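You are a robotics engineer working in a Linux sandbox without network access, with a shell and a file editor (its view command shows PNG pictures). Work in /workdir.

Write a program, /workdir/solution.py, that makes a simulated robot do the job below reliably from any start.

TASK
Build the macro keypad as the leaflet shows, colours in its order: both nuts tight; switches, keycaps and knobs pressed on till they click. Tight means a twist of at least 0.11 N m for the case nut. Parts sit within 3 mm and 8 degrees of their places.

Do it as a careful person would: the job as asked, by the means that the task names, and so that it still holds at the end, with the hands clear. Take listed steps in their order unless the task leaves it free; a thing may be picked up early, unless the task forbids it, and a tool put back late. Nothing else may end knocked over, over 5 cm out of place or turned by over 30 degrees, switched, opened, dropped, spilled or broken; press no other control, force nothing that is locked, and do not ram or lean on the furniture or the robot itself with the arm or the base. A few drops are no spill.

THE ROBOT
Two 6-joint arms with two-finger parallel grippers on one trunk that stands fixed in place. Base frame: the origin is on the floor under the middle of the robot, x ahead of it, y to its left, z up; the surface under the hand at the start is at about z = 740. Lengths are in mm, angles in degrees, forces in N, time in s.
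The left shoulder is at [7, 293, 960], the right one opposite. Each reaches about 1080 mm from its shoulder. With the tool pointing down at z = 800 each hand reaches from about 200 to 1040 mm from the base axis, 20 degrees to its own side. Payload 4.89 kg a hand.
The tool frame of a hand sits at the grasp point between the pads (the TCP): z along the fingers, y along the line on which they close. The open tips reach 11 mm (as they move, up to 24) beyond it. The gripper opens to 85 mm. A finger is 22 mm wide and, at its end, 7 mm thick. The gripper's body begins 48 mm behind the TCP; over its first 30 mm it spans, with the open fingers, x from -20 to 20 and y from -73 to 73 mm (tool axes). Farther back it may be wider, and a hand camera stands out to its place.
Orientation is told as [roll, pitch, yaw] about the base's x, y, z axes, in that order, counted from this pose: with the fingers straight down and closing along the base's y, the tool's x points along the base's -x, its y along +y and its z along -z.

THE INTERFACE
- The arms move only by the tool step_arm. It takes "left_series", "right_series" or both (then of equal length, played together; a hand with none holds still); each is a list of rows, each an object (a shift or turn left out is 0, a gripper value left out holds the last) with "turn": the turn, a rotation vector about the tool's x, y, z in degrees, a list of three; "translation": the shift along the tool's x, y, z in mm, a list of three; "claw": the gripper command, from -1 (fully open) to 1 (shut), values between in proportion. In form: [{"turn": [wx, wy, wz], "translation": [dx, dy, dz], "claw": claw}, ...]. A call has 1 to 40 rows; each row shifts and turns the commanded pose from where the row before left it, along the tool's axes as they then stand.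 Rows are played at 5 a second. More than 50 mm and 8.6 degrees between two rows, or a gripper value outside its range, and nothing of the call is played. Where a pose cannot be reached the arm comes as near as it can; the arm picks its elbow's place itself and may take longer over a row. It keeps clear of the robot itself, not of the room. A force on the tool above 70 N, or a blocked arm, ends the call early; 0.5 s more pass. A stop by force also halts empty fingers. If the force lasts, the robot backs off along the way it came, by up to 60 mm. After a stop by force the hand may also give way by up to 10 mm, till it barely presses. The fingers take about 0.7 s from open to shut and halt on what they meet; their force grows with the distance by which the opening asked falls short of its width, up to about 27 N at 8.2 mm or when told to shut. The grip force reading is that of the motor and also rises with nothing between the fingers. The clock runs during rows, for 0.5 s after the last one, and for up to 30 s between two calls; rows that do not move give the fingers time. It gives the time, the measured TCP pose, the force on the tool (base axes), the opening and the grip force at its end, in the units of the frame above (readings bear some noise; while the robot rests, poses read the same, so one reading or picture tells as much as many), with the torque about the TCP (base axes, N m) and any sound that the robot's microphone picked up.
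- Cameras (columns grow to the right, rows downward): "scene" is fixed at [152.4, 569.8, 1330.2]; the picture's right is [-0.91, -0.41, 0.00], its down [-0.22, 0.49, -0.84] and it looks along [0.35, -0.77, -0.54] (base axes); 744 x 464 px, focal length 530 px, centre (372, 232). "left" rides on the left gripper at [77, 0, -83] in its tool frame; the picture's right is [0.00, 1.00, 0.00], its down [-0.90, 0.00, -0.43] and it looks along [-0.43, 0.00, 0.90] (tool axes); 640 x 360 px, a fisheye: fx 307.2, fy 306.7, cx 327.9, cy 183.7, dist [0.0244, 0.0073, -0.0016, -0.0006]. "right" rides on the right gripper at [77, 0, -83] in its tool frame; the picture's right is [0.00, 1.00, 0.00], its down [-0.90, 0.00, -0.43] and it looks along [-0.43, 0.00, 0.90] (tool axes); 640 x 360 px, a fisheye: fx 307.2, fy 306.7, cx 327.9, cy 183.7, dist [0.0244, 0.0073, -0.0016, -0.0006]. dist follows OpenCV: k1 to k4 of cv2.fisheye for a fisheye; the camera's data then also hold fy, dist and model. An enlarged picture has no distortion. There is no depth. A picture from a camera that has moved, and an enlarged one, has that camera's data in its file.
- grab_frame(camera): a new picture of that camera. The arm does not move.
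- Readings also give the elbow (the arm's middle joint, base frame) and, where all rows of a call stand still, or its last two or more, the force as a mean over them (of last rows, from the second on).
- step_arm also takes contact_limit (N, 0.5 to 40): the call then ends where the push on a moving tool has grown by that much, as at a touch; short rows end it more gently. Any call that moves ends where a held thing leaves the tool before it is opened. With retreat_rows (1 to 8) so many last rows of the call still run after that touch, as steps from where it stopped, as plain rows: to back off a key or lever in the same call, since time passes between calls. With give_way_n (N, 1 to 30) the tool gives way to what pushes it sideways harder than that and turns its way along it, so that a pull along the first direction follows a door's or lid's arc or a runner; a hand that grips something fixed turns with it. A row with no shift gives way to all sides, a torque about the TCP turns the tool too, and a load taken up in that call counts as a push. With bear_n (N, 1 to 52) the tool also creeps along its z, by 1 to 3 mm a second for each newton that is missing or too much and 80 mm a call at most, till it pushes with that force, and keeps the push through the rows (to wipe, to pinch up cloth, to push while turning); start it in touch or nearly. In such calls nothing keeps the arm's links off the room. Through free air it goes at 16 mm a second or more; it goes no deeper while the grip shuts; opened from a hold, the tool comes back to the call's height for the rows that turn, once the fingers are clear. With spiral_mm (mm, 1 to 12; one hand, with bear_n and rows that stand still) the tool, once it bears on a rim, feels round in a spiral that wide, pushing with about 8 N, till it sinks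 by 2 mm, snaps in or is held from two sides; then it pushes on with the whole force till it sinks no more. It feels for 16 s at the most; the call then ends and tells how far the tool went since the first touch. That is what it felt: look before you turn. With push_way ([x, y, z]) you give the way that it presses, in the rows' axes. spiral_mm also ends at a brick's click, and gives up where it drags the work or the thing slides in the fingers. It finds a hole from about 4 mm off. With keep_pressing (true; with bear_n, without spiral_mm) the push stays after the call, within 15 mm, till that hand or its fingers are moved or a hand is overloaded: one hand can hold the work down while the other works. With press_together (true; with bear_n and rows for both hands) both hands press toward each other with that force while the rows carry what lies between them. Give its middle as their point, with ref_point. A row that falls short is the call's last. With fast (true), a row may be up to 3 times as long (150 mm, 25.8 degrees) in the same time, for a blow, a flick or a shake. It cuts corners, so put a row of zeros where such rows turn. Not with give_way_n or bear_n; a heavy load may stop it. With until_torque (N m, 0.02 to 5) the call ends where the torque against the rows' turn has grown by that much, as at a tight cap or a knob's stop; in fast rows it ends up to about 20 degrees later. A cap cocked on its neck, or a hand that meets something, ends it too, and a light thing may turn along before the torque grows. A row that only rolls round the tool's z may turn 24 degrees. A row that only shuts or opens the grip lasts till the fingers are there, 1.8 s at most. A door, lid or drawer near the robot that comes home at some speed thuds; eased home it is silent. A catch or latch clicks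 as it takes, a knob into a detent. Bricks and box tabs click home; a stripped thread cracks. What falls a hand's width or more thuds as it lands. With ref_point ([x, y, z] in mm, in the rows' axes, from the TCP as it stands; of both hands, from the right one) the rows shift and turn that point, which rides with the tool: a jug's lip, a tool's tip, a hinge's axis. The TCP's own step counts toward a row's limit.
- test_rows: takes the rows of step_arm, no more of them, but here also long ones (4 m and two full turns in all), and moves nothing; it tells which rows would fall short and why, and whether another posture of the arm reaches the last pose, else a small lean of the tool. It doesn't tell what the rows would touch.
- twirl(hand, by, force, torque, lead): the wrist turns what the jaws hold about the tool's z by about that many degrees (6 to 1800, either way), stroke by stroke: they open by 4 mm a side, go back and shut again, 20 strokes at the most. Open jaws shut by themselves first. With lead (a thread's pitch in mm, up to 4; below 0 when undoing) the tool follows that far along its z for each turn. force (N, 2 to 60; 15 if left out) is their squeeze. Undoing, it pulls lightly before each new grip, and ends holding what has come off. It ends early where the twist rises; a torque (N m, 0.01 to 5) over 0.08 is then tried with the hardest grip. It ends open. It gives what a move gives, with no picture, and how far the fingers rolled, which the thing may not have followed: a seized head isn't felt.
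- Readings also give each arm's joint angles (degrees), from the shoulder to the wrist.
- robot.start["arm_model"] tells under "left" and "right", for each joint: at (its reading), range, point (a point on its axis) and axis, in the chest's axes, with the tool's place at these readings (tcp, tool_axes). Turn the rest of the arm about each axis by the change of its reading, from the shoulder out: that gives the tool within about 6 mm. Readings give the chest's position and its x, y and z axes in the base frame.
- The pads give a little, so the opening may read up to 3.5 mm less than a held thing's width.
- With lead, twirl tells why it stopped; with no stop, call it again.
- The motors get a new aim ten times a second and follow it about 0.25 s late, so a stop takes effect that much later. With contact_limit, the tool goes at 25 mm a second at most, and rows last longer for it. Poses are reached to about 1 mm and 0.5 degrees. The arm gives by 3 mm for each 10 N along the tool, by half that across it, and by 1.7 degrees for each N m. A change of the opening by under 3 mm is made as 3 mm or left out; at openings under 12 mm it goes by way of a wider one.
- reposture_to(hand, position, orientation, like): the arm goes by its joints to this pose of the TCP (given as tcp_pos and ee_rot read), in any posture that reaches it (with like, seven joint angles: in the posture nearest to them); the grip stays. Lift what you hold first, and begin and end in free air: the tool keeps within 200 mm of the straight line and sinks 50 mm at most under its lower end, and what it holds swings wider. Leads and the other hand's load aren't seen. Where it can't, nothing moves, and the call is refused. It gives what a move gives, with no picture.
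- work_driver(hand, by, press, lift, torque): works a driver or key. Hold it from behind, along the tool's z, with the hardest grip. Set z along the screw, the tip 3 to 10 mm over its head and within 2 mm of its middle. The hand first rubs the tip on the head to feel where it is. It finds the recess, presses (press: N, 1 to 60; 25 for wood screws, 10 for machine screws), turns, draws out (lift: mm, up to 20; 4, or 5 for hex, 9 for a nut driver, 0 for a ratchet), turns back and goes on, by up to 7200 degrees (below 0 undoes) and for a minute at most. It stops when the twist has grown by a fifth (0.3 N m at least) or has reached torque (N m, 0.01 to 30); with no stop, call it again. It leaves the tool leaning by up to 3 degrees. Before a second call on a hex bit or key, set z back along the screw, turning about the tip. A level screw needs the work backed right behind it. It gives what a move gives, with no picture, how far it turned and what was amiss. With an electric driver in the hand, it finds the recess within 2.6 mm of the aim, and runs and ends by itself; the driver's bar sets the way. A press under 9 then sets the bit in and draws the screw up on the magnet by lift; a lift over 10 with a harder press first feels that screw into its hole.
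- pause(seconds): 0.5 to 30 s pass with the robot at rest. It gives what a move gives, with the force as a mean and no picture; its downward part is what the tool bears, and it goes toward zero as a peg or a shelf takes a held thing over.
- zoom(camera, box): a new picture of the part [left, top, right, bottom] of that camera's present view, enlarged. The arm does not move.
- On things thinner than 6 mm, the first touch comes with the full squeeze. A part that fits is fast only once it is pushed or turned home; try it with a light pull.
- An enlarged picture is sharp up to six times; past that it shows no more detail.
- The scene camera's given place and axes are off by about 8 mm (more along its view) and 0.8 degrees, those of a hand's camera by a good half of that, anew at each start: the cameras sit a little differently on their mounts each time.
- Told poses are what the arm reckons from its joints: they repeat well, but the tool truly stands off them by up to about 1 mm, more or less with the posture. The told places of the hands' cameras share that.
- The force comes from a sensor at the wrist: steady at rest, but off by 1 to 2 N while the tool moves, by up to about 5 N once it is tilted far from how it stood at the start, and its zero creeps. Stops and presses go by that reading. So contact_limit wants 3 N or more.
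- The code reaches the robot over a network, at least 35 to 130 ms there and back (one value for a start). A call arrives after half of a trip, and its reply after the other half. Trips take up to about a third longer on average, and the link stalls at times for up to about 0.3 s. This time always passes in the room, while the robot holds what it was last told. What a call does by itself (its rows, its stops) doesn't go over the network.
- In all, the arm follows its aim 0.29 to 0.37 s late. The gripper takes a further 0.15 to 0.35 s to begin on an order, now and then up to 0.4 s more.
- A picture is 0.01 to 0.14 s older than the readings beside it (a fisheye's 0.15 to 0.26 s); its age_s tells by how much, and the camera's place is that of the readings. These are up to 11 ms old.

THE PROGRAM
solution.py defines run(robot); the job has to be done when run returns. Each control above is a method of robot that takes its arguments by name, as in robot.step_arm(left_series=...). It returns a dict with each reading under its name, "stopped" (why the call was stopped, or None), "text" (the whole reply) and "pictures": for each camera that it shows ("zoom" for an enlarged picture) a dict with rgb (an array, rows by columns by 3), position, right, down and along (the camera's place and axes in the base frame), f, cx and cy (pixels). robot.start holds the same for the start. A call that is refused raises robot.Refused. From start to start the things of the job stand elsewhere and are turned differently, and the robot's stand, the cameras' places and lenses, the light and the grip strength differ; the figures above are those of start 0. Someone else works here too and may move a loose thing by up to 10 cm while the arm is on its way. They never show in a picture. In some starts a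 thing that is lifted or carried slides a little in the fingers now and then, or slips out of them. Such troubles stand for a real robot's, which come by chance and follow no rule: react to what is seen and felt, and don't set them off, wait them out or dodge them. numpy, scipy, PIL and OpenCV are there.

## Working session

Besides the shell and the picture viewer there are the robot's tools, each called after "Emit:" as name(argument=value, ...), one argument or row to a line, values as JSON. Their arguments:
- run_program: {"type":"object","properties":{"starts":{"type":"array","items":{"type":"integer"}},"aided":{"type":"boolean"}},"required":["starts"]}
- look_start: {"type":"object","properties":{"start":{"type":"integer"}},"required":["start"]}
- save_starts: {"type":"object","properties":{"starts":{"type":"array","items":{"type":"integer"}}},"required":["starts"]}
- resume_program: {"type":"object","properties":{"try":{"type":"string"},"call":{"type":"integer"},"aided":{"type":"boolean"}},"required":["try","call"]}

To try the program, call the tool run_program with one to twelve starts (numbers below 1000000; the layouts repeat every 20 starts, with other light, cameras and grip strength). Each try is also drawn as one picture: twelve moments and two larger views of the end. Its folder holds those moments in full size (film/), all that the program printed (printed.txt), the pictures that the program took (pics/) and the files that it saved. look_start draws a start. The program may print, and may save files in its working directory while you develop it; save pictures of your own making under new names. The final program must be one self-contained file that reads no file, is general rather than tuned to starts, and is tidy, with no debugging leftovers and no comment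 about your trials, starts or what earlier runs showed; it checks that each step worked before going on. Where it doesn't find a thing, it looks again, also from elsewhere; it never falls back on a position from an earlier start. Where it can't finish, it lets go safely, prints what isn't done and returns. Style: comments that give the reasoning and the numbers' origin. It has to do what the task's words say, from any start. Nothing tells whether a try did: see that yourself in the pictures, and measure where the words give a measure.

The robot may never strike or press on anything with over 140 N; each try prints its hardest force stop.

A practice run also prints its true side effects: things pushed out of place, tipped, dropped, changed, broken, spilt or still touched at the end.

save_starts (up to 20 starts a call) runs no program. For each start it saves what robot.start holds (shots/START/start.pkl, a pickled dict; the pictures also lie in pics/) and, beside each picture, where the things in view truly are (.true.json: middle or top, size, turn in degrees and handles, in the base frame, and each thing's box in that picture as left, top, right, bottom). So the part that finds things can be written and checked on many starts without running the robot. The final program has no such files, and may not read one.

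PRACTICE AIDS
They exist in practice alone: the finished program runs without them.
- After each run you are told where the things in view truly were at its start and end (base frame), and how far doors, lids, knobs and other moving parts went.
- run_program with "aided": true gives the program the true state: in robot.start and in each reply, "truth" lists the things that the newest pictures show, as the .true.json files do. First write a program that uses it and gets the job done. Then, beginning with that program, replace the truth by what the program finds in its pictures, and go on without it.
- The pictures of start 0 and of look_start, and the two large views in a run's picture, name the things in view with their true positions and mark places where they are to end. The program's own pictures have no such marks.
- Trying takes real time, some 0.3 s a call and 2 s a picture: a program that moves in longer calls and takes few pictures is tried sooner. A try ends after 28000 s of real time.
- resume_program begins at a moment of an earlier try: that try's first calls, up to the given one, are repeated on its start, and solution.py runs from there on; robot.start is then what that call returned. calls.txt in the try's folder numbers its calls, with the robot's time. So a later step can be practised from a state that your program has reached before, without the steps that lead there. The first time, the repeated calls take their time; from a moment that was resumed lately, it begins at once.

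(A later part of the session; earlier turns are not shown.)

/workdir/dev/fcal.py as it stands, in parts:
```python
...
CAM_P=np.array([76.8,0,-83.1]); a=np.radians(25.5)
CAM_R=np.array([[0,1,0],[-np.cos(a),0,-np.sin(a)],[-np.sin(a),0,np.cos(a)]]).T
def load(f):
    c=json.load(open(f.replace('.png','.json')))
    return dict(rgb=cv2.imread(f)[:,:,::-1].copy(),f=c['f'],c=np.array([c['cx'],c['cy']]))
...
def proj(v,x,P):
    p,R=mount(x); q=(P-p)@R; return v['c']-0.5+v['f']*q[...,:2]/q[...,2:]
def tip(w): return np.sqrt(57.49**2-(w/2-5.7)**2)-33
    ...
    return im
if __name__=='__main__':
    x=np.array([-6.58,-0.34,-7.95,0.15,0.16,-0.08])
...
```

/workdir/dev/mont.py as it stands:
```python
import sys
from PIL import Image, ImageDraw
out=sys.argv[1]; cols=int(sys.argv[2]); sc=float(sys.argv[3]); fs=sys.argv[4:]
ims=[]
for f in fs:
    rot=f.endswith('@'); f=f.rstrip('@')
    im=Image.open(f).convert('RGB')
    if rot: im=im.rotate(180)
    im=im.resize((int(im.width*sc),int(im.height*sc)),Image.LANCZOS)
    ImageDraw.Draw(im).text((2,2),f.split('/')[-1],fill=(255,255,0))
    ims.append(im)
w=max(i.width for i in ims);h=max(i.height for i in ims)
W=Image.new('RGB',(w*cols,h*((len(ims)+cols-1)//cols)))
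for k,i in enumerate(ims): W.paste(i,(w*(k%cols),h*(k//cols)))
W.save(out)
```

View /tmp/m.png

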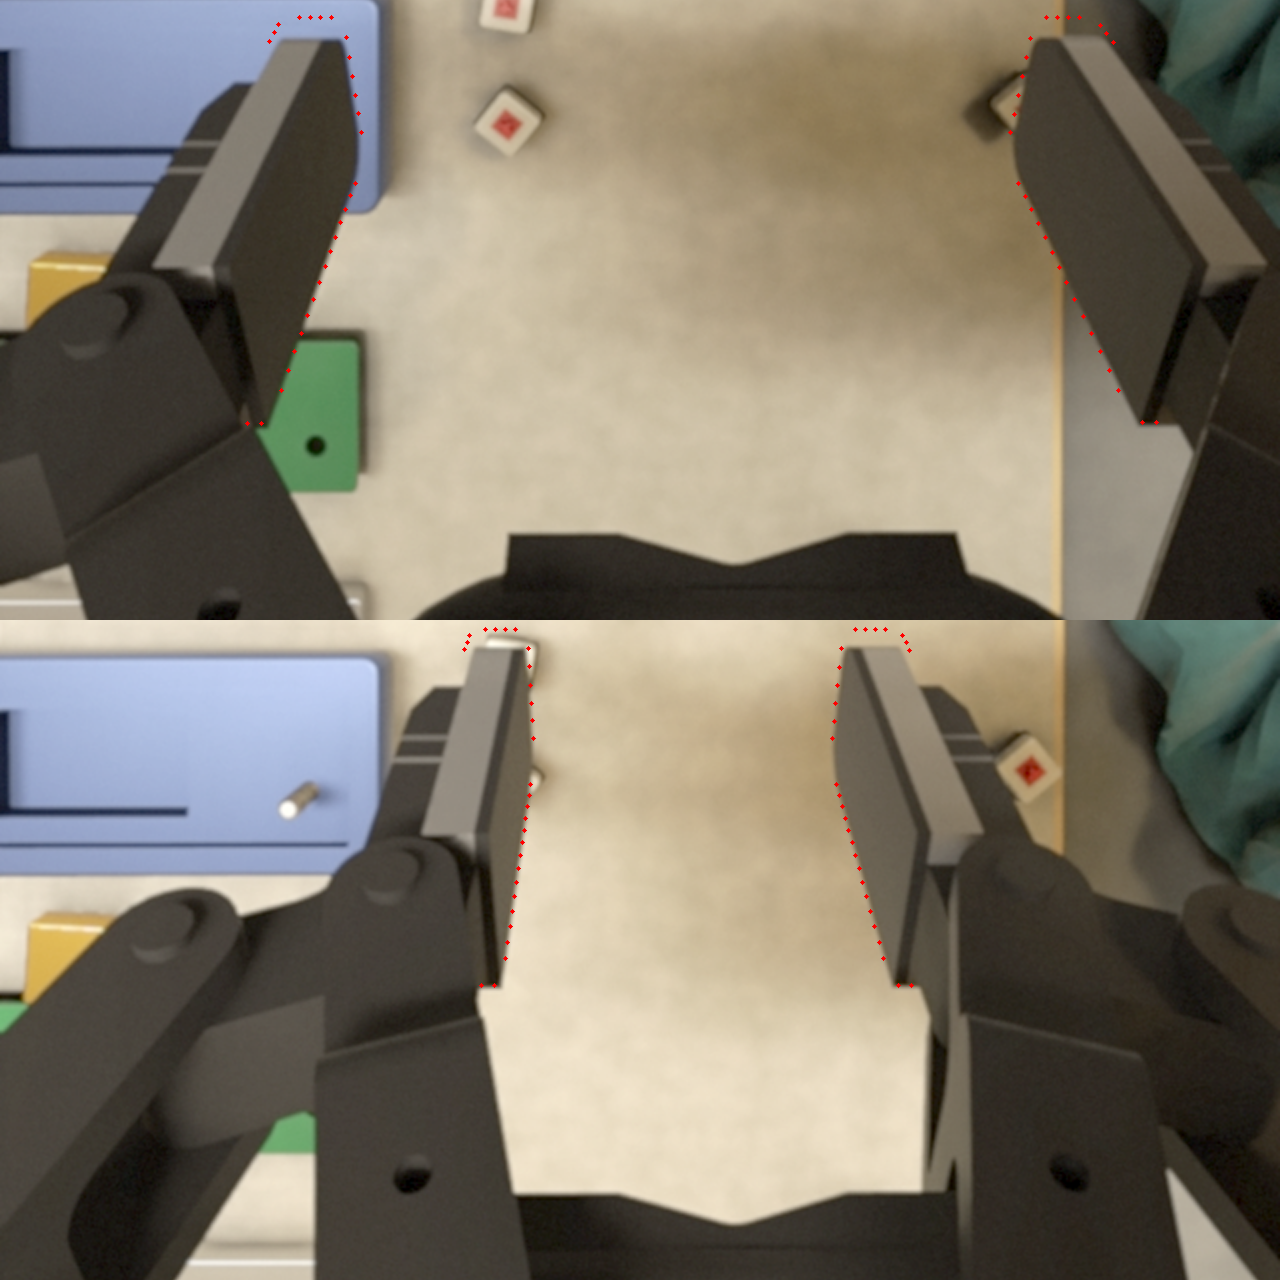

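```bash
cd /workdir; cat > dev/fcal2.py <<'E'
import sys; sys.path.insert(0,'dev')
from fcal import *
import fcal, pickle, time
G=dict(dy=0,dz=-2.3,xn=11,xf=-11,t=7.5,L=37.5,xp=7.7,zp=-48,yp=15.7,dz2=0,vs=0.29,v0=7.8)
def segs(w,g):
    S=[];T=tip(w)
    for s in (1,-1):
        y=s*(w/2+g['dy'])
        S.append(([11,y+s*1.5,T+g['dz']],[11,y+s*5.5,T+g['dz']],[0,0,1],5))
        S.append(([11,y+s*g['t'],T-4],[11,y+s*g['t'],T-7],[0,s,0],3))
        if w>30:
            S.append(([6,y,T+g['dz2']],[-6,y,T+g['dz2']],[0,-s,0],6))
            S.append(([g['xf'],y,T-6],[g['xf'],y,T-34],[0,-s,0],14))
            S.append(([g['xf'],y+s*.8,T-g['L']],[g['xf'],y+s*2.2,T-g['L']],[0,0,-1],3))
            S.append(([g['xp'],s*9,g['zp']],[g['xp'],s*(14.5 if w>60 else 11.5),g['zp']],[0,0,1],6))
            S.append(([g['xp'],s*2,g['zp']-g['vs']*(g['v0']-2)],[g['xp'],s*6.5,g['zp']-g['vs']*(g['v0']-6.5)],[0,0,1],6))
            if w>60: S.append(([g['xp'],s*g['yp'],g['zp']-.6],[g['xp'],s*g['yp'],g['zp']-2],[0,s,0],3))
    A=[];D=[];O=[];K=[]
    for k,(a,b,o,n) in enumerate(S):
        a=np.array(a,float);b=np.array(b,float)
        for t in np.linspace(0,1,n): A.append(a+(b-a)*t);D.append((b-a)/np.linalg.norm(b-a));O.append(o);K.append(k%(len(S)//2))
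    return np.array(A),np.array(D),np.array(O,float),np.array(K)
fcal.segs=segs
def normals(v,x,A,D,O):
    u=proj(v,x,A); t=proj(v,x,A+D*.1)-u; n=np.stack([t[:,1],-t[:,0]],1); n/=np.linalg.norm(n,axis=1)[:,None]
    n*=np.sign(((proj(v,x,A+O*.1)-u)*n).sum(1))[:,None]
    return u,n
def samp(im,uv): return cv2.remap(im,uv[...,0].astype(np.float32).reshape(len(uv),-1),uv[...,1].astype(np.float32).reshape(len(uv),-1),cv2.INTER_LINEAR,borderMode=cv2.BORDER_REPLICATE)
def coarse(V,g):
    r=np.arange(-13,13.1,1.); X=np.stack(np.meshgrid(r,r,r),-1).reshape(-1,3); sc=0
    for v in V:
        A,D,O,K=segs(v['w'],g); u,n=normals(v,np.zeros(6),A,D,O)
        im=cv2.GaussianBlur(np.log(v['rgb'].mean(2).astype(np.float32)+10),(0,0),2)
        q=((A-CAM_P)@CAM_R)[None]-X[:,None]; uv=v['c']-.5+v['f']*q[...,:2]/q[...,2:]
        sc=sc+np.clip(samp(im,uv+3*n)-samp(im,uv-3*n),-.5,.5).sum(1)
    return np.r_[X[np.argmax(sc)],0,0,0]
def edges(v,x,g,r):
    A,D,O,K=segs(v['w'],g); u,n=normals(v,x,A,D,O); k=np.arange(-r-1,r+1.01,.5)
    P=samp(v['g'],u[:,None]+n[:,None]*k[None,:,None]); d=P[:,2:]-P[:,:-2]; k=k[1:-1]
    i=np.clip(np.argmax(d,1),1,d.shape[1]-2); j=np.arange(len(i)); a,b,c=d[j,i-1],d[j,i],d[j,i+1]
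    off=k[i]+.5*np.clip((a-c)/(2*(a-2*b+c)-1e-9),-1,1)
    ok=(b>3)&(b>=a)&(b>=c)&(u>3).all(1)&(u<636).all(1)
    return u+n*off[:,None],n,ok
def resid(V,E,x,g):
    return np.concatenate([((proj(v,x,segs(v['w'],g)[0])-e)*n).sum(1)*ok for v,(e,n,ok) in zip(V,E)])
def fit(V,g,x=None):
    if x is None: x=coarse(V,g)
    for r in (7,4,2.5):
        E=[edges(v,x,g,r) for v in V]; AA=[segs(v['w'],g)[0] for v in V]
        s=least_squares(lambda x:np.r_[np.concatenate([((proj(v,x,A)-e)*n).sum(1)*ok for v,A,(e,n,ok) in zip(V,AA,E)]),x[3:]*.3],x,loss='cauchy',f_scale=r/8); x=s.x
    return x,E,s.fun[:-3]
if __name__=='__main__':
    DD=[]
    for s in range(20):
        W=np.loadtxt(f'data/sv{s}/w.txt')
        for h in (0,1):
            V=[]
            for k in range(2):
                v=load(f'data/sv{s}/{10+2*k+h}.png'); v['w']=W[k,h]; v['g']=cv2.GaussianBlur(v['rgb'].mean(2).astype(np.float32),(0,0),1); V.append(v)
            DD.append(V)
    X=[None]*40; names=['dy','dz','t','L','xp','zp','yp','dz2','vs','v0']
    for it in range(4):
        F=[fit(V,G,x) for V,x in zip(DD,X)]; X=[f[0] for f in F]
        # Gauss-Newton on the shared geometry, mounts eliminated
        H=np.zeros((len(names),)*2); b=np.zeros(len(names))
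        for V,(x,E,_) in zip(DD,F):
            r0=resid(V,E,x,G); w=1/(1+(r0/.4)**2)
            Jx=np.stack([(resid(V,E,x+np.eye(6)[i]*.01,G)-r0)/.01 for i in range(6)],1)
            Jg=np.stack([(resid(V,E,x,dict(G,**{n:G[n]+.01}))-r0)/.01 for n in names],1)
            Hx=Jx.T@(w[:,None]*Jx)+np.diag([0,0,0,1,1,1])*.5; Hxg=Jx.T@(w[:,None]*Jg); gx=Jx.T@(w*r0)+.5*np.r_[0,0,0,x[3:]]
            H+=Jg.T@(w[:,None]*Jg)-Hxg.T@np.linalg.solve(Hx,Hxg); b+=Jg.T@(w*r0)-Hxg.T@np.linalg.solve(Hx,gx)
        d=-np.linalg.solve(H+np.eye(len(names))*.5,b)
        for n,q in zip(names,d): G[n]=round(G[n]+q,3)
        print(G,np.median([np.median(np.abs(f[2][f[2]!=0])) for f in F]).round(3))
    X=np.array(X); np.set_printoptions(suppress=True,precision=2,linewidth=150)
    print('mean',X.mean(0),'std',X.std(0)); print(X[[0,1,6,7]])
    print([round(float(np.mean((np.abs(f[2])<.7)&(f[2]!=0))),2) for f in F])
    pickle.dump((G,X),open('data/fcal.pkl','wb'))
    for k in range(2):
        K=segs(DD[0][k]['w'],G)[3]; n0=0 if k==0 else len(segs(DD[0][0]['w'],G)[3]); R=np.array([f[2][n0:n0+len(K)] for f in F]); R[R==0]=np.nan
        print([ (round(float(np.nanmedian(R[:,K==j])),2),round(float(np.nanmedian(np.abs(R[:,K==j]-np.nanmedian(R[:,K==j])))),2)) for j in range(K.max()+1)])
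E
time python3 dev/fcal2.py
```

```text
{'dy': np.float64(-0.001), 'dz': np.float64(-3.197), 'xn': 11, 'xf': -11, 't': np.float64(6.65), 'L': np.float64(37.076), 'xp': np.float64(9.269), 'zp': np.float64(-47.791), 'yp': np.float64(15.548), 'dz2': np.float64(0.287), 'vs': np.float64(0.272), 'v0': np.float64(7.902)} 0.305
{'dy': np.float64(0.017), 'dz': np.float64(-3.175), 'xn': 11, 'xf': -11, 't': np.float64(6.542), 'L': np.float64(37.021), 'xp': np.float64(9.663), 'zp': np.float64(-47.848), 'yp': np.float64(15.484), 'dz2': np.float64(0.335), 'vs': np.float64(0.269), 'v0': np.float64(7.918)} 0.129
{'dy': np.float64(0.024), 'dz': np.float64(-3.169), 'xn': 11, 'xf': -11, 't': np.float64(6.508), 'L': np.float64(37.005), 'xp': np.float64(9.795), 'zp': np.float64(-47.871), 'yp': np.float64(15.463), 'dz2': np.float64(0.346), 'vs': np.float64(0.269), 'v0': np.float64(7.916)} 0.12
{'dy': np.float64(0.027), 'dz': np.float64(-3.166), 'xn': 11, 'xf': -11, 't': np.float64(6.495), 'L': np.float64(36.996), 'xp': np.float64(9.861), 'zp': np.float64(-47.888), 'yp': np.float64(15.45), 'dz2': np.float64(0.352), 'vs': np.float64(0.269), 'v0': np.float64(7.904)} 0.122
mean [-0.23  0.06  0.5   0.23 -0.04 -0.05] std [2.63 2.76 5.1  0.55 0.34 0.27]
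[[ 0.42  1.   -2.52 -0.18 -0.18 -0.21]
 [-1.46  0.35 -5.14 -0.25  0.37 -0.21]
 [-6.64 -0.47 -6.96  0.28  0.23  0.09]
 [ 0.46  3.9  -6.12  0.02  0.04  0.32]]
[0.97, 0.96, 0.94, 0.96, 0.94, 0.96, 0.84, 0.96, 0.94, 0.98, 0.9, 0.94, 0.96, 0.93, 0.92, 0.92, 0.9, 0.94, 0.62, 0.96, 0.45, 0.91, 0.94, 0.97, 0.99, 0.92, 0.83, 0.93, 0.94, 0.9, 0.97, 0.96, 0.56, 0.98, 0.92, 0.98, 0.94, 0.9, 0.97, 0.94]
[(-0.09, 0.23), (0.06, 0.15), (0.03, 0.15), (0.01, 0.11), (-0.03, 0.17), (0.0, 0.05), (-0.01, 0.05), (0.03, 0.19)]
[(0.08, 0.14), (0.02, 0.23), (-0.01, 0.2), (0.01, 0.18), (0.09, 0.17), (0.02, 0.05), (-0.0, 0.05)]
real	0m12.861s
user	0m12.813s
sys	0m0.768s
```

```bash
cd /workdir; sed -i "s/^G=dict.*/G=dict(dy=0.03,dz=-3.17,xn=11,xf=-11,t=6.5,L=37.0,xp=9.9,zp=-47.9,yp=15.45,dz2=0.35,vs=0.269,v0=7.9)/; s/G\[n\]=round(G\[n\]+q,3)/G[n]=round(float(G[n]+q),3)/" dev/fcal2.py; python3 dev/fcal2.py | tail -10
```

```text
{'dy': 0.024, 'dz': -3.184, 'xn': 11, 'xf': -11, 't': 6.484, 'L': 37.01, 'xp': 9.663, 'zp': -47.819, 'yp': 15.487, 'dz2': 0.342, 'vs': 0.269, 'v0': 7.919} 0.108
{'dy': 0.024, 'dz': -3.174, 'xn': 11, 'xf': -11, 't': 6.483, 'L': 37.002, 'xp': 9.657, 'zp': -47.808, 'yp': 15.488, 'dz2': 0.345, 'vs': 0.269, 'v0': 7.924} 0.113
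mean [-0.21 -0.15  0.57  0.12 -0.05 -0.05] std [2.65 2.63 5.11 0.28 0.32 0.26]
[[ 0.45  1.05 -2.53 -0.17 -0.19 -0.2 ]
 [-1.48  0.4  -5.16 -0.24  0.37 -0.21]
 [-6.59 -0.43 -6.98  0.29  0.21  0.09]
 [ 0.47  3.97 -6.14  0.05  0.03  0.32]]
[0.97, 0.97, 0.94, 0.96, 0.94, 0.96, 0.86, 0.96, 0.94, 0.98, 0.9, 0.97, 0.96, 0.93, 0.9, 0.92, 0.91, 0.94, 0.97, 0.96, 0.93, 0.89, 0.93, 0.96, 0.99, 0.89, 0.84, 0.95, 0.95, 0.9, 0.97, 0.96, 0.93, 0.98, 0.92, 0.99, 0.94, 0.9, 0.97, 0.93]
[(-0.12, 0.22), (0.02, 0.14), (0.03, 0.14), (0.01, 0.1), (-0.05, 0.16), (-0.01, 0.05), (0.0, 0.06), (0.03, 0.21)]
[(0.08, 0.12), (-0.0, 0.21), (-0.01, 0.2), (-0.0, 0.18), (0.11, 0.17), (0.01, 0.05), (0.01, 0.05)]
```

```bash
cd /workdir
python3 - <<'E'
import json,glob
for s in (3,):
    T={}
    for f in glob.glob(f'shots/{s}/pics/*.true.json'):
        d=json.load(open(f)); d=d if isinstance(d,list) else d.get('things',d)
        for t in d: T[(t['name'],tuple(t['centre']))]=t
    for k,t in T.items(): print(t['name'],t['centre'],t['size'],t.get('yaw'),t.get('tilt'))
E
python3 dev/mont.py /tmp/m.png 2 1 data/sv3/00.png data/sv3/01.png
```

```text
brass weight [785.0, -10.0, 753.0] [56.0, 30.0, 10.0] 176.0 0
battery pack [870.0, 227.0, 753.0] [46.0, 32.0, 10.0] -111.0 0
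circuit board [801.0, -47.0, 769.0] [240.0, 44.0, 21.0] -90.0 0
switch plate [879.0, -47.0, 752.0] [240.0, 44.0, 8.0] -90.0 0
case nut [874.0, -201.0, 756.0] [18.0, 17.0, 16.0] -33.0 0
case nut [880.0, -363.0, 756.0] [18.0, 17.0, 16.0] -99.0 0
keypad switch [711.0, 267.0, 757.0] [16.0, 16.0, 18.0] 130.0 0
keypad switch [681.0, 117.0, 757.0] [16.0, 16.0, 18.0] -10.0 0
keypad switch [715.0, 117.0, 757.0] [16.0, 16.0, 18.0] 141.0 0
keypad switch [625.0, 244.0, 757.0] [16.0, 16.0, 18.0] -26.0 0
keypad switch [585.0, 124.0, 749.0] [16.0, 16.0, 18.0] 51.0 0
keypad switch [625.0, 175.0, 757.0] [16.0, 16.0, 18.0] 151.0 0
red blank keycap [619.0, -109.0, 754.0] [18.0, 18.0, 12.0] -23.0 0
orange blank keycap [466.0, -267.0, 746.0] [18.0, 18.0, 12.0] -131.0 0
yellow blank keycap [651.0, -175.0, 754.0] [18.0, 18.0, 12.0] 130.0 0
green blank keycap [625.0, -343.0, 754.0] [18.0, 18.0, 12.0] -127.0 0
```

View /tmp/m.png

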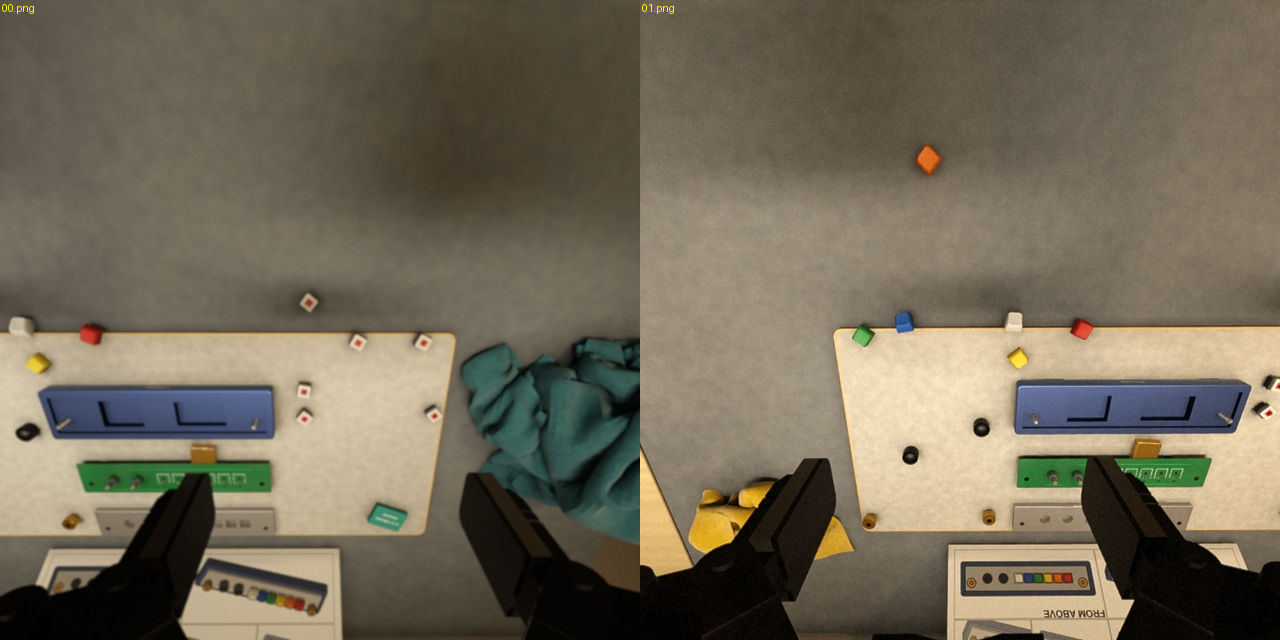

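```bash
cd /workdir; cat > dev/core.py <<'E'
import numpy as np, cv2, pickle, time, json
from scipy.spatial.transform import Rotation as Rot
from scipy.optimize import least_squares
DOWN=np.diag([-1.,1.,-1.])
def rpy(r): return Rot.from_euler('xyz',r,degrees=True).as_matrix()@DOWN
def rotvec(v): return Rot.from_rotvec(v,degrees=True).as_matrix()
CAM_P=np.array([76.8,0,-83.1]); _a=np.radians(25.5)
CAM_R=np.array([[0,1,0],[-np.cos(_a),0,-np.sin(_a)],[-np.sin(_a),0,np.cos(_a)]]).T
def tip(w): return np.sqrt(57.49**2-(w/2-5.7)**2)-33
def claw_for(w): return float(np.interp(w,[0,17.2,30.4,42.4,64.3,85.2],[1,.6,.3,0,-.5,-1]))
LOG=[]
class Arm:
    def __init__(s,robot,side,cal=np.zeros(6)):
        s.r=robot; s.side=side; s.read(robot.start); s.cp=s.p.copy(); s.cR=s.R.copy(); s.cal=np.array(cal,float)
    def read(s,o):
        s.o=o; s.p=np.array(o[s.side+'_tcp_pos'],float); s.R=rpy(o[s.side+'_ee_rot']); s.w=o[s.side+'_width']; s.F=np.array(o[s.side+'_force'])
    def rows(s,p,R=None,claw=None,step=45,turn=8,n=1):
        p=np.array(p,float); R=s.cR if R is None else R
        rv=Rot.from_matrix(s.cR.T@R).as_rotvec(degrees=True)
        n=int(max(n,np.ceil(np.linalg.norm(p-s.cp)/step),np.ceil(np.linalg.norm(rv)/turn)))
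        out=[];Rc=s.cR
        for i in range(n):
            row={'translation':(Rc.T@(p-s.cp)/n).tolist(),'turn':(rv/n).tolist()}
            if claw is not None: row['claw']=claw
            out.append(row); Rc=Rc@rotvec(rv/n)
        s.cp=p; s.cR=R
        return out
    def play(s,rows,**kw):
        o=s.r.step_arm(**{s.side+'_series':rows},**kw); s.read(o)
        if o['stopped'] or 'bear_n' in kw: s.cp=s.p.copy(); s.cR=s.R.copy()
        return o
    def go(s,p,R=None,claw=None,step=45,turn=8,wait=1,**kw):
        return s.play(s.rows(p,R,claw,step,turn)+[{}]*wait,**kw)
    def err(s): return np.r_[s.p-s.cp,Rot.from_matrix(s.R@s.cR.T).as_rotvec(degrees=True)].round(2)
    def cam(s): return s.p+s.R@(CAM_P+CAM_R@s.cal[:3]), s.R@CAM_R@rotvec(s.cal[3:])
    def look(s,P,size,name=None):
        p,R=s.cam(); v=R.T@(np.array(P,float)-p)
        r=np.hypot(v[0],v[1])+1e-9; th=np.arctan2(r,v[2]); td=th*(1+.0244*th**2+.0073*th**4)
        uv=np.array([327.9,183.7])+307*td*v[:2]/r; h=min(300,307*size/np.linalg.norm(v)/2)
        uv=np.clip(uv,[h,5],[640-h,355])
        c=s.r.zoom(camera=s.side,box=[float(b) for b in (uv[0]-h,uv[1]-4,uv[0]+h,uv[1]+4)])['pictures']['zoom']
        U,_,Vt=np.linalg.svd(np.array([c['right'],c['down'],c['along']]).T); Rt=U@Vt
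        v=dict(name=name,rgb=c['rgb'],f=c['f'],c=np.array([c['cx'],c['cy']]),p=np.array(c['position'])+Rt@s.cal[:3],R=Rt@rotvec(s.cal[3:]),
               told_p=np.array(c['position']),told_R=Rt,tcp=s.p,tR=s.R,cp=s.cp.copy(),cR=s.cR.copy(),w=s.w,side=s.side,cal=s.cal)
        LOG.append(v); return v
    def cam_to(s,P,dist,R,claw=None,off=0):
        "put the camera so that P lies on its axis (off degrees toward the fingers)"
        d=R@CAM_R@np.array([0,np.sin(np.radians(off)),np.cos(np.radians(off))])
        return s.go(np.array(P,float)-d*dist-R@(CAM_P+CAM_R@s.cal[:3]),R,claw,wait=2)
def both(L,Rr,a,b,wait=1):
    n=max(len(a),len(b))+wait
    o=L.r.step_arm(left_series=a+[{}]*(n-len(a)),right_series=b+[{}]*(n-len(b))); L.read(o); Rr.read(o); return o
def save(): pickle.dump(LOG,open('views.pkl','wb'))
GAUGE=np.array([0,-.15,-.7,-.12,0,0])
E
cat > /tmp/x.py <<'E'
def run(robot):
    L=Arm(robot,'left',np.array([-6.59,-0.43,-6.98,0.29,0.21,0.09])+GAUGE); R=Arm(robot,'right',np.array([0.47,3.97,-6.14,0.05,0.03,0.32])+GAUGE)
    both(L,R,L.rows([560,300,1050],rpy([0,0,0])),R.rows([600,-200,1000],rpy([0,0,0])))
    C=np.array([710,-50,765.])
    # repeatability
    R.cam_to(C+[0,-108,0],170,rpy([0,25,0])); p0=R.cp.copy(); rng=np.random.default_rng(0)
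    for k in range(12):
        R.go(p0+rng.uniform(-1,1,3)*(1.5 if k<6 else 12),wait=1); R.look(C+[0,-108,0],70,'rep')
    for dy in (-80,0,80):
        for pit,yaw in ((25,0),(0,0),(0,50),(0,-50)):
            R.cam_to(C+[0,dy,0],185,rpy([0,pit,yaw]),off=0 if pit else 12); R.look(C+[0,dy,0],130,'case')
    P=np.array([801,-47,762.])
    for dy in (-75,0,75):
        for pit,yaw in ((25,0),(0,0)):
            R.cam_to(P+[0,dy,0],180,rpy([0,pit,yaw]),off=0 if pit else 15); R.look(P+[0,dy,0],110,'pcb')
            R.look(P+[78,dy,-8],110,'plate')
    for nm,P in (('cap',[651,-175,754]),('nut',[874,-201,756]),('knob',[735,-215,757])):
        for pit,yaw,off,d in ((25,0,0,160),(0,0,22,160),(0,-60,22,160)):
            if nm=='nut' and yaw: continue
            R.cam_to(P,d,rpy([0,pit,yaw]),off=off); R.look(P,50 if nm!='knob' else 80,nm)
    R.go([500,-400,1000],rpy([0,0,0]))
    for nm,P in (('sw',[625,244,757]),('sw2',[585,124,749])):
        for pit,yaw,off,d in ((25,0,0,160),(0,0,22,160),(0,-26,22,160),(-15,40,22,160)):
            L.cam_to(P,d,rpy([0,pit,yaw]),off=off); L.look(P,50,nm)
    save()
E
cat dev/core.py /tmp/x.py > solution.py
```

```text
(no output)
```

Emit:
run_program(
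  starts=[3],
)

```text
start 3: the program ran to its end; ended at 106 s after 101 calls; force stops 1, the hardest at 92 N; side effects: none; picture: runs/011_start3/film.png
truly, at the start (base frame, mm): brass weight middle [785.0, -10.0, 753.0], turned 176.0 degrees; battery pack middle [870.0, 227.0, 753.0], turned -111.0 degrees; circuit board middle [801.0, -47.0, 769.0], turned -90.0 degrees; switch plate middle [879.0, -47.0, 752.0], turned -90.0 degrees; case nut middle [874.0, -201.0, 756.0], turned -33.0 degrees; case nut middle [880.0, -363.0, 756.0], turned -99.0 degrees; keypad switch middle [711.0, 267.0, 757.0], turned 130.0 degrees; keypad switch middle [681.0, 117.0, 757.0], turned -10.0 degrees; keypad switch middle [715.0, 117.0, 757.0], turned 141.0 degrees; keypad switch middle [625.0, 244.0, 757.0], turned -26.0 degrees; keypad switch middle [585.0, 124.0, 749.0], turned 51.0 degrees; keypad switch middle [625.0, 175.0, 757.0], turned 151.0 degrees; red blank keycap middle [619.0, -109.0, 754.0], turned -23.0 degrees; orange blank keycap middle [466.0, -267.0, 746.0], turned -131.0 degrees; yellow blank keycap middle [651.0, -175.0, 754.0], turned 130.0 degrees; green blank keycap middle [625.0, -343.0, 754.0], turned -127.0 degrees
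truly, at the end (base frame, mm): brass weight middle [882.0, -95.0, 753.0], turned -152.0 degrees; battery pack middle [872.0, 204.0, 753.0], turned -110.0 degrees; circuit board middle [886.0, -125.0, 767.0], turned -107.0 degrees; switch plate middle [936.0, -70.0, 748.0], turned -90.0 degrees; case nut middle [886.0, -224.0, 756.0], turned -32.0 degrees; case nut middle [894.0, -385.0, 756.0], turned -98.0 degrees; keypad switch middle [713.0, 241.0, 757.0], turned 131.0 degrees; keypad switch middle [685.0, 91.0, 757.0], turned -8.0 degrees; keypad switch middle [719.0, 92.0, 757.0], turned 142.0 degrees; keypad switch middle [627.0, 217.0, 757.0], turned -25.0 degrees; keypad switch middle [580.0, 123.0, 749.0], turned 53.0 degrees; keypad switch middle [633.0, 133.0, 757.0], turned 159.0 degrees; red blank keycap middle [615.0, -74.0, 746.0], turned 1.0 degrees; orange blank keycap middle [466.0, -267.0, 746.0], turned -131.0 degrees; yellow blank keycap middle [556.0, -157.0, 746.0], turned 82.0 degrees; green blank keycap middle [638.0, -370.0, 754.0], turned -126.0 degrees
```

View /workdir/runs/011_start3/film.png

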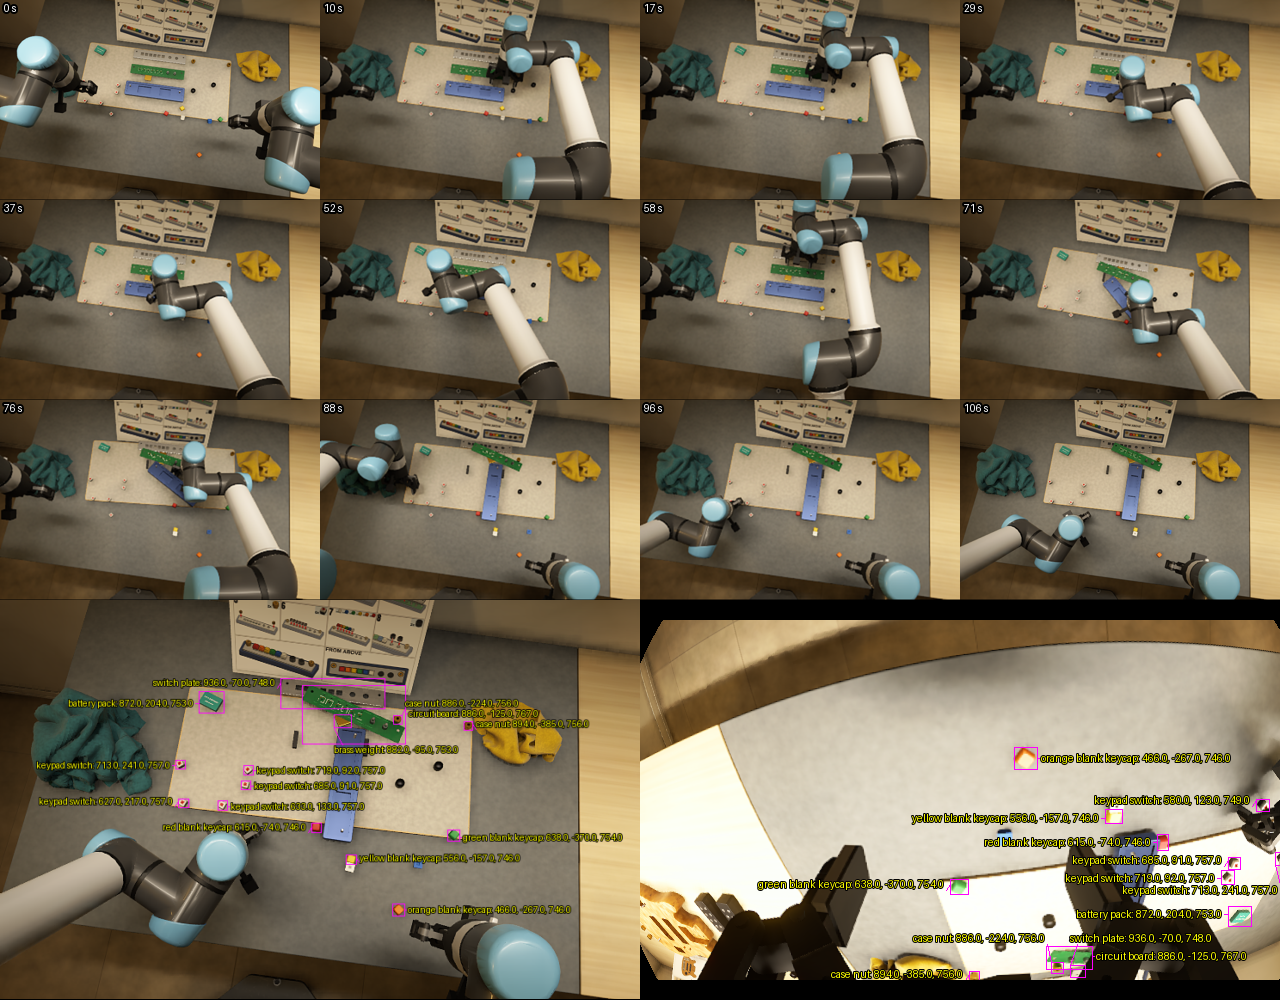

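```bash
cd /workdir; head -c 1500 runs/011_start3/calls.txt; grep -n -i "stop\|force" runs/011_start3/calls.txt | head; python3 - <<'E'
import pickle,numpy as np
V=pickle.load(open('runs/011_start3/views.pkl','rb'))
np.set_printoptions(suppress=True,precision=2,linewidth=150)
for i,v in enumerate(V):
    print(i,v['name'],v['cp'],v['tcp']-v['cp'],v['cR'].T@(v['told_p']-v['cp'])) if i<26 else 0
E
```

```text
1 1.9 s step_arm
2 4.2 s step_arm
3 5.3 s step_arm
4 5.4 s zoom
5 6.6 s step_arm
6 6.7 s zoom
7 7.8 s step_arm
8 7.9 s zoom
9 9.1 s step_arm
10 9.2 s zoom
11 10.3 s step_arm
12 10.4 s zoom
13 11.6 s step_arm
14 11.7 s zoom
15 12.8 s step_arm
16 12.9 s zoom
17 14.1 s step_arm
18 14.2 s zoom
19 15.3 s step_arm
20 15.4 s zoom
21 16.6 s step_arm
22 16.7 s zoom
23 17.9 s step_arm
24 18.0 s zoom
25 19.2 s step_arm
26 19.3 s zoom
27 20.6 s step_arm
28 20.7 s zoom
29 22.7 s step_arm
30 22.8 s zoom
31 25.3 s step_arm
32 25.4 s zoom
33 29.2 s step_arm
34 29.3 s zoom
35 31.8 s step_arm
36 31.9 s zoom
37 33.9 s step_arm
38 34.0 s zoom
39 36.5 s step_arm
40 36.6 s zoom
41 40.4 s step_arm
42 40.5 s zoom
43 43.0 s step_arm
44 43.1 s zoom
45 45.1 s step_arm
46 45.2 s zoom
47 47.7 s step_arm
48 47.8 s zoom
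49 51.6 s step_arm
50 51.6 s zoom
51 54.0 s step_arm
52 54.1 s zoom
53 54.2 s zoom
54 56.3 s step_arm
55 56.4 s zoom
56 56.5 s zoom
57 58.2 s step_arm
58 58.3 s zoom
59 58.4 s zoom
60 60.5 s step_arm
61 60.5 s zoom
62 60.6 s zoom
63 62.4 s step_arm
64 62.5 s zoom
65 62.6 s zoom
66 64.7 s step_arm
67 64.8 s zoom
68 64.8 s zoom
69 67.0 s step_arm
70 67.1 s zoom
71 68.5 s step_arm
72 68.5 s zoom
73 71.1 s step_arm
74 71.2 s zoom
75 73.9 s step_arm
76 74.0 s zoom
77 76.1 s step_arm
78 76.2 s zoom
79 78.2 s step_arm
80 78.3 s zoom
81 80.2 s step_arm
82 80.3 s zoom
83 83.1 s step_arm
84 83.2 s zoom
85 85.9 s step_arm
86 88.5 s step_arm
87 88.6 s zoom
88 90.5 s step_arm
89 90.6 s zoom
90 92.5 s st0 rep [ 739.65 -159.16  818.97] [-0.45 -0.44  0.13] [ 77.06  -0.24 -83.26]
1 rep [ 737.79 -157.53  821.59] [ 0.21 -1.07 -0.49] [ 76.47  -1.17 -82.86]
2 rep [ 739.56 -157.78  820.48] [ 0.44 -0.62  0.02] [ 76.35  -0.32 -83.14]
3 rep [ 740.55 -157.52  818.86] [ 0.25 -0.48 -0.66] [ 76.22  -0.58 -82.9 ]
4 rep [ 740.31 -159.87  821.04] [-0.01 -0.73 -0.34] [ 76.44  -0.33 -82.49]
5 rep [ 738.27 -157.38  820.47] [ 0.53 -1.02  0.13] [ 76.13  -0.72 -83.59]
6 rep [ 734.43 -160.33  809.03] [ 0.17 -0.57  0.07] [ 76.84  -0.37 -83.3 ]
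7 rep [ 730.22 -154.38  823.88] [-0.02 -0.52 -0.48] [ 76.55  -0.42 -82.94]
8 rep [ 742.01 -161.26  832.28] [-0.31 -0.54 -0.38] [ 76.68  -0.64 -82.55]
9 rep [ 750.78 -154.02  823.96] [ 0.12 -0.38  0.04] [ 76.55  -0.18 -83.29]
10 rep [ 743.76 -161.14  811.59] [ 0.54 -0.76 -0.09] [ 76.76  -0.56 -82.83]
11 rep [ 744.56 -157.86  815.79] [-0.16 -0.84 -0.19] [ 76.66  -0.84 -82.87]
12 case [ 739.11 -130.47  835.35] [-0.01 -0.23 -0.15] [ 76.86  -0.03 -82.94]
13 case [ 673.68 -130.47  820.85] [ 0.12 -0.33 -0.15] [ 76.68   0.27 -82.65]
14 case [ 687.01 -158.13  820.85] [-0.31 -0.67 -0.25] [ 77.38  -0.3  -82.65]
15 case [ 686.29 -102.48  820.85] [-0.09 -0.42 -0.85] [ 76.07   0.01 -82.35]
16 case [739.11 -50.47 835.35] [ 0.09 -0.53 -0.75] [ 76.02  -0.03 -82.56]
17 case [673.68 -50.47 820.85] [ 0.32 -1.03 -0.45] [ 76.18  -1.33 -82.25]
18 case [687.01 -78.13 820.85] [ 0.39 -0.77 -0.75] [ 76.73  -0.93 -82.45]
19 case [686.29 -22.48 820.85] [ 0.41 -0.52 -0.45] [ 76.03   0.36 -82.65]
20 case [739.11  29.53 835.35] [ 0.09 -0.43 -0.95] [ 75.79  -0.63 -82.77]
21 case [673.68  29.53 820.85] [ 0.02 -1.03 -0.45] [ 76.38  -0.73 -82.35]
22 case [687.01   1.87 820.85] [ 0.49 -0.97 -0.35] [ 77.34  -1.44 -82.55]
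23 case [686.29  57.52 820.85] [-0.09 -0.62 -0.55] [ 75.93   0.02 -82.35]
24 pcb [ 830.15 -122.47  827.35] [-9.65  9.27 -1.05] [ 87.25  12.57 -76.  ]
25 plate [ 830.15 -122.47  827.35] [-9.65  9.27 -1.05] [ 87.16  12.57 -75.82]
```

```bash
cd /workdir
python3 - <<'E'
import pickle,numpy as np,cv2
V=pickle.load(open('runs/011_start3/views.pkl','rb'))
np.set_printoptions(suppress=True,precision=2,linewidth=150)
for i,v in enumerate(V):
    if i>=26 and v['name']!='plate': print(i,v['name'],v['cp'],v['tcp']-v['cp'])
def mont(idx,cols,sc):
    T=[cv2.putText(cv2.resize(V[i]['rgb'],None,fx=sc,fy=sc,interpolation=cv2.INTER_AREA),str(i),(3,15),0,.5,(255,255,0)) for i in idx]
    while len(T)%cols: T.append(T[0]*0)
    cv2.imwrite('/tmp/m.png',np.vstack([np.hstack(T[k:k+cols]) for k in range(0,len(T),cols)])[:,:,::-1])
mont([0,12,13,14,16,17,20,21,24,25,26,27,28,29,30,31,32,33,34,35],5,.45)
E
```

```text
26 pcb [ 760.4  -122.47  807.95] [-8.8  12.27 -3.25]
28 pcb [830.15 -47.47 827.35] [-16.75  -1.33  -5.05]
30 pcb [760.4  -47.47 807.95] [-15.     1.87 -11.75]
32 pcb [830.15  27.53 827.35] [-27.15 -13.33 -10.15]
34 pcb [760.4   27.53 807.95] [-22.3  -10.73 -21.65]
36 cap [ 680.33 -175.47  799.35] [-27.13  -3.83 -23.65]
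37 cap [ 628.5 -178.6  775.2] [0. 0. 0.]
38 cap [ 629.76 -139.15  771.18] [ 1.24 -1.35  3.22]
39 nut [ 903.33 -201.47  801.35] [-41.93  11.77  -3.45]
40 nut [ 832.33 -201.47  773.18] [-38.93  21.87  -6.98]
41 knob [ 764.33 -215.47  802.35] [-42.83  32.97 -13.15]
42 knob [ 693.33 -215.47  774.18] [-33.13  44.27  -3.48]
43 knob [ 713.76 -179.15  774.18] [-38.26  39.45  -7.88]
44 sw [658.74 250.59 801.55] [ 0.66 -0.29 -0.75]
45 sw [587.67 250.59 775.31] [ 0.13 -0.49 -1.21]
46 sw [594.33 266.29 775.31] [ 0.27 -0.49 -0.91]
47 sw [589.51 222.82 765.03] [ 0.39 -0.52 -0.53]
48 sw2 [618.74 130.59 793.55] [-0.04 -0.79  0.15]
49 sw2 [547.67 130.59 767.31] [ 0.33 -0.89 -0.41]
50 sw2 [554.33 146.29 767.31] [ 0.77 -0.49 -0.71]
51 sw2 [549.51 102.82 757.03] [ 0.49 -0.52 -0.43]
```

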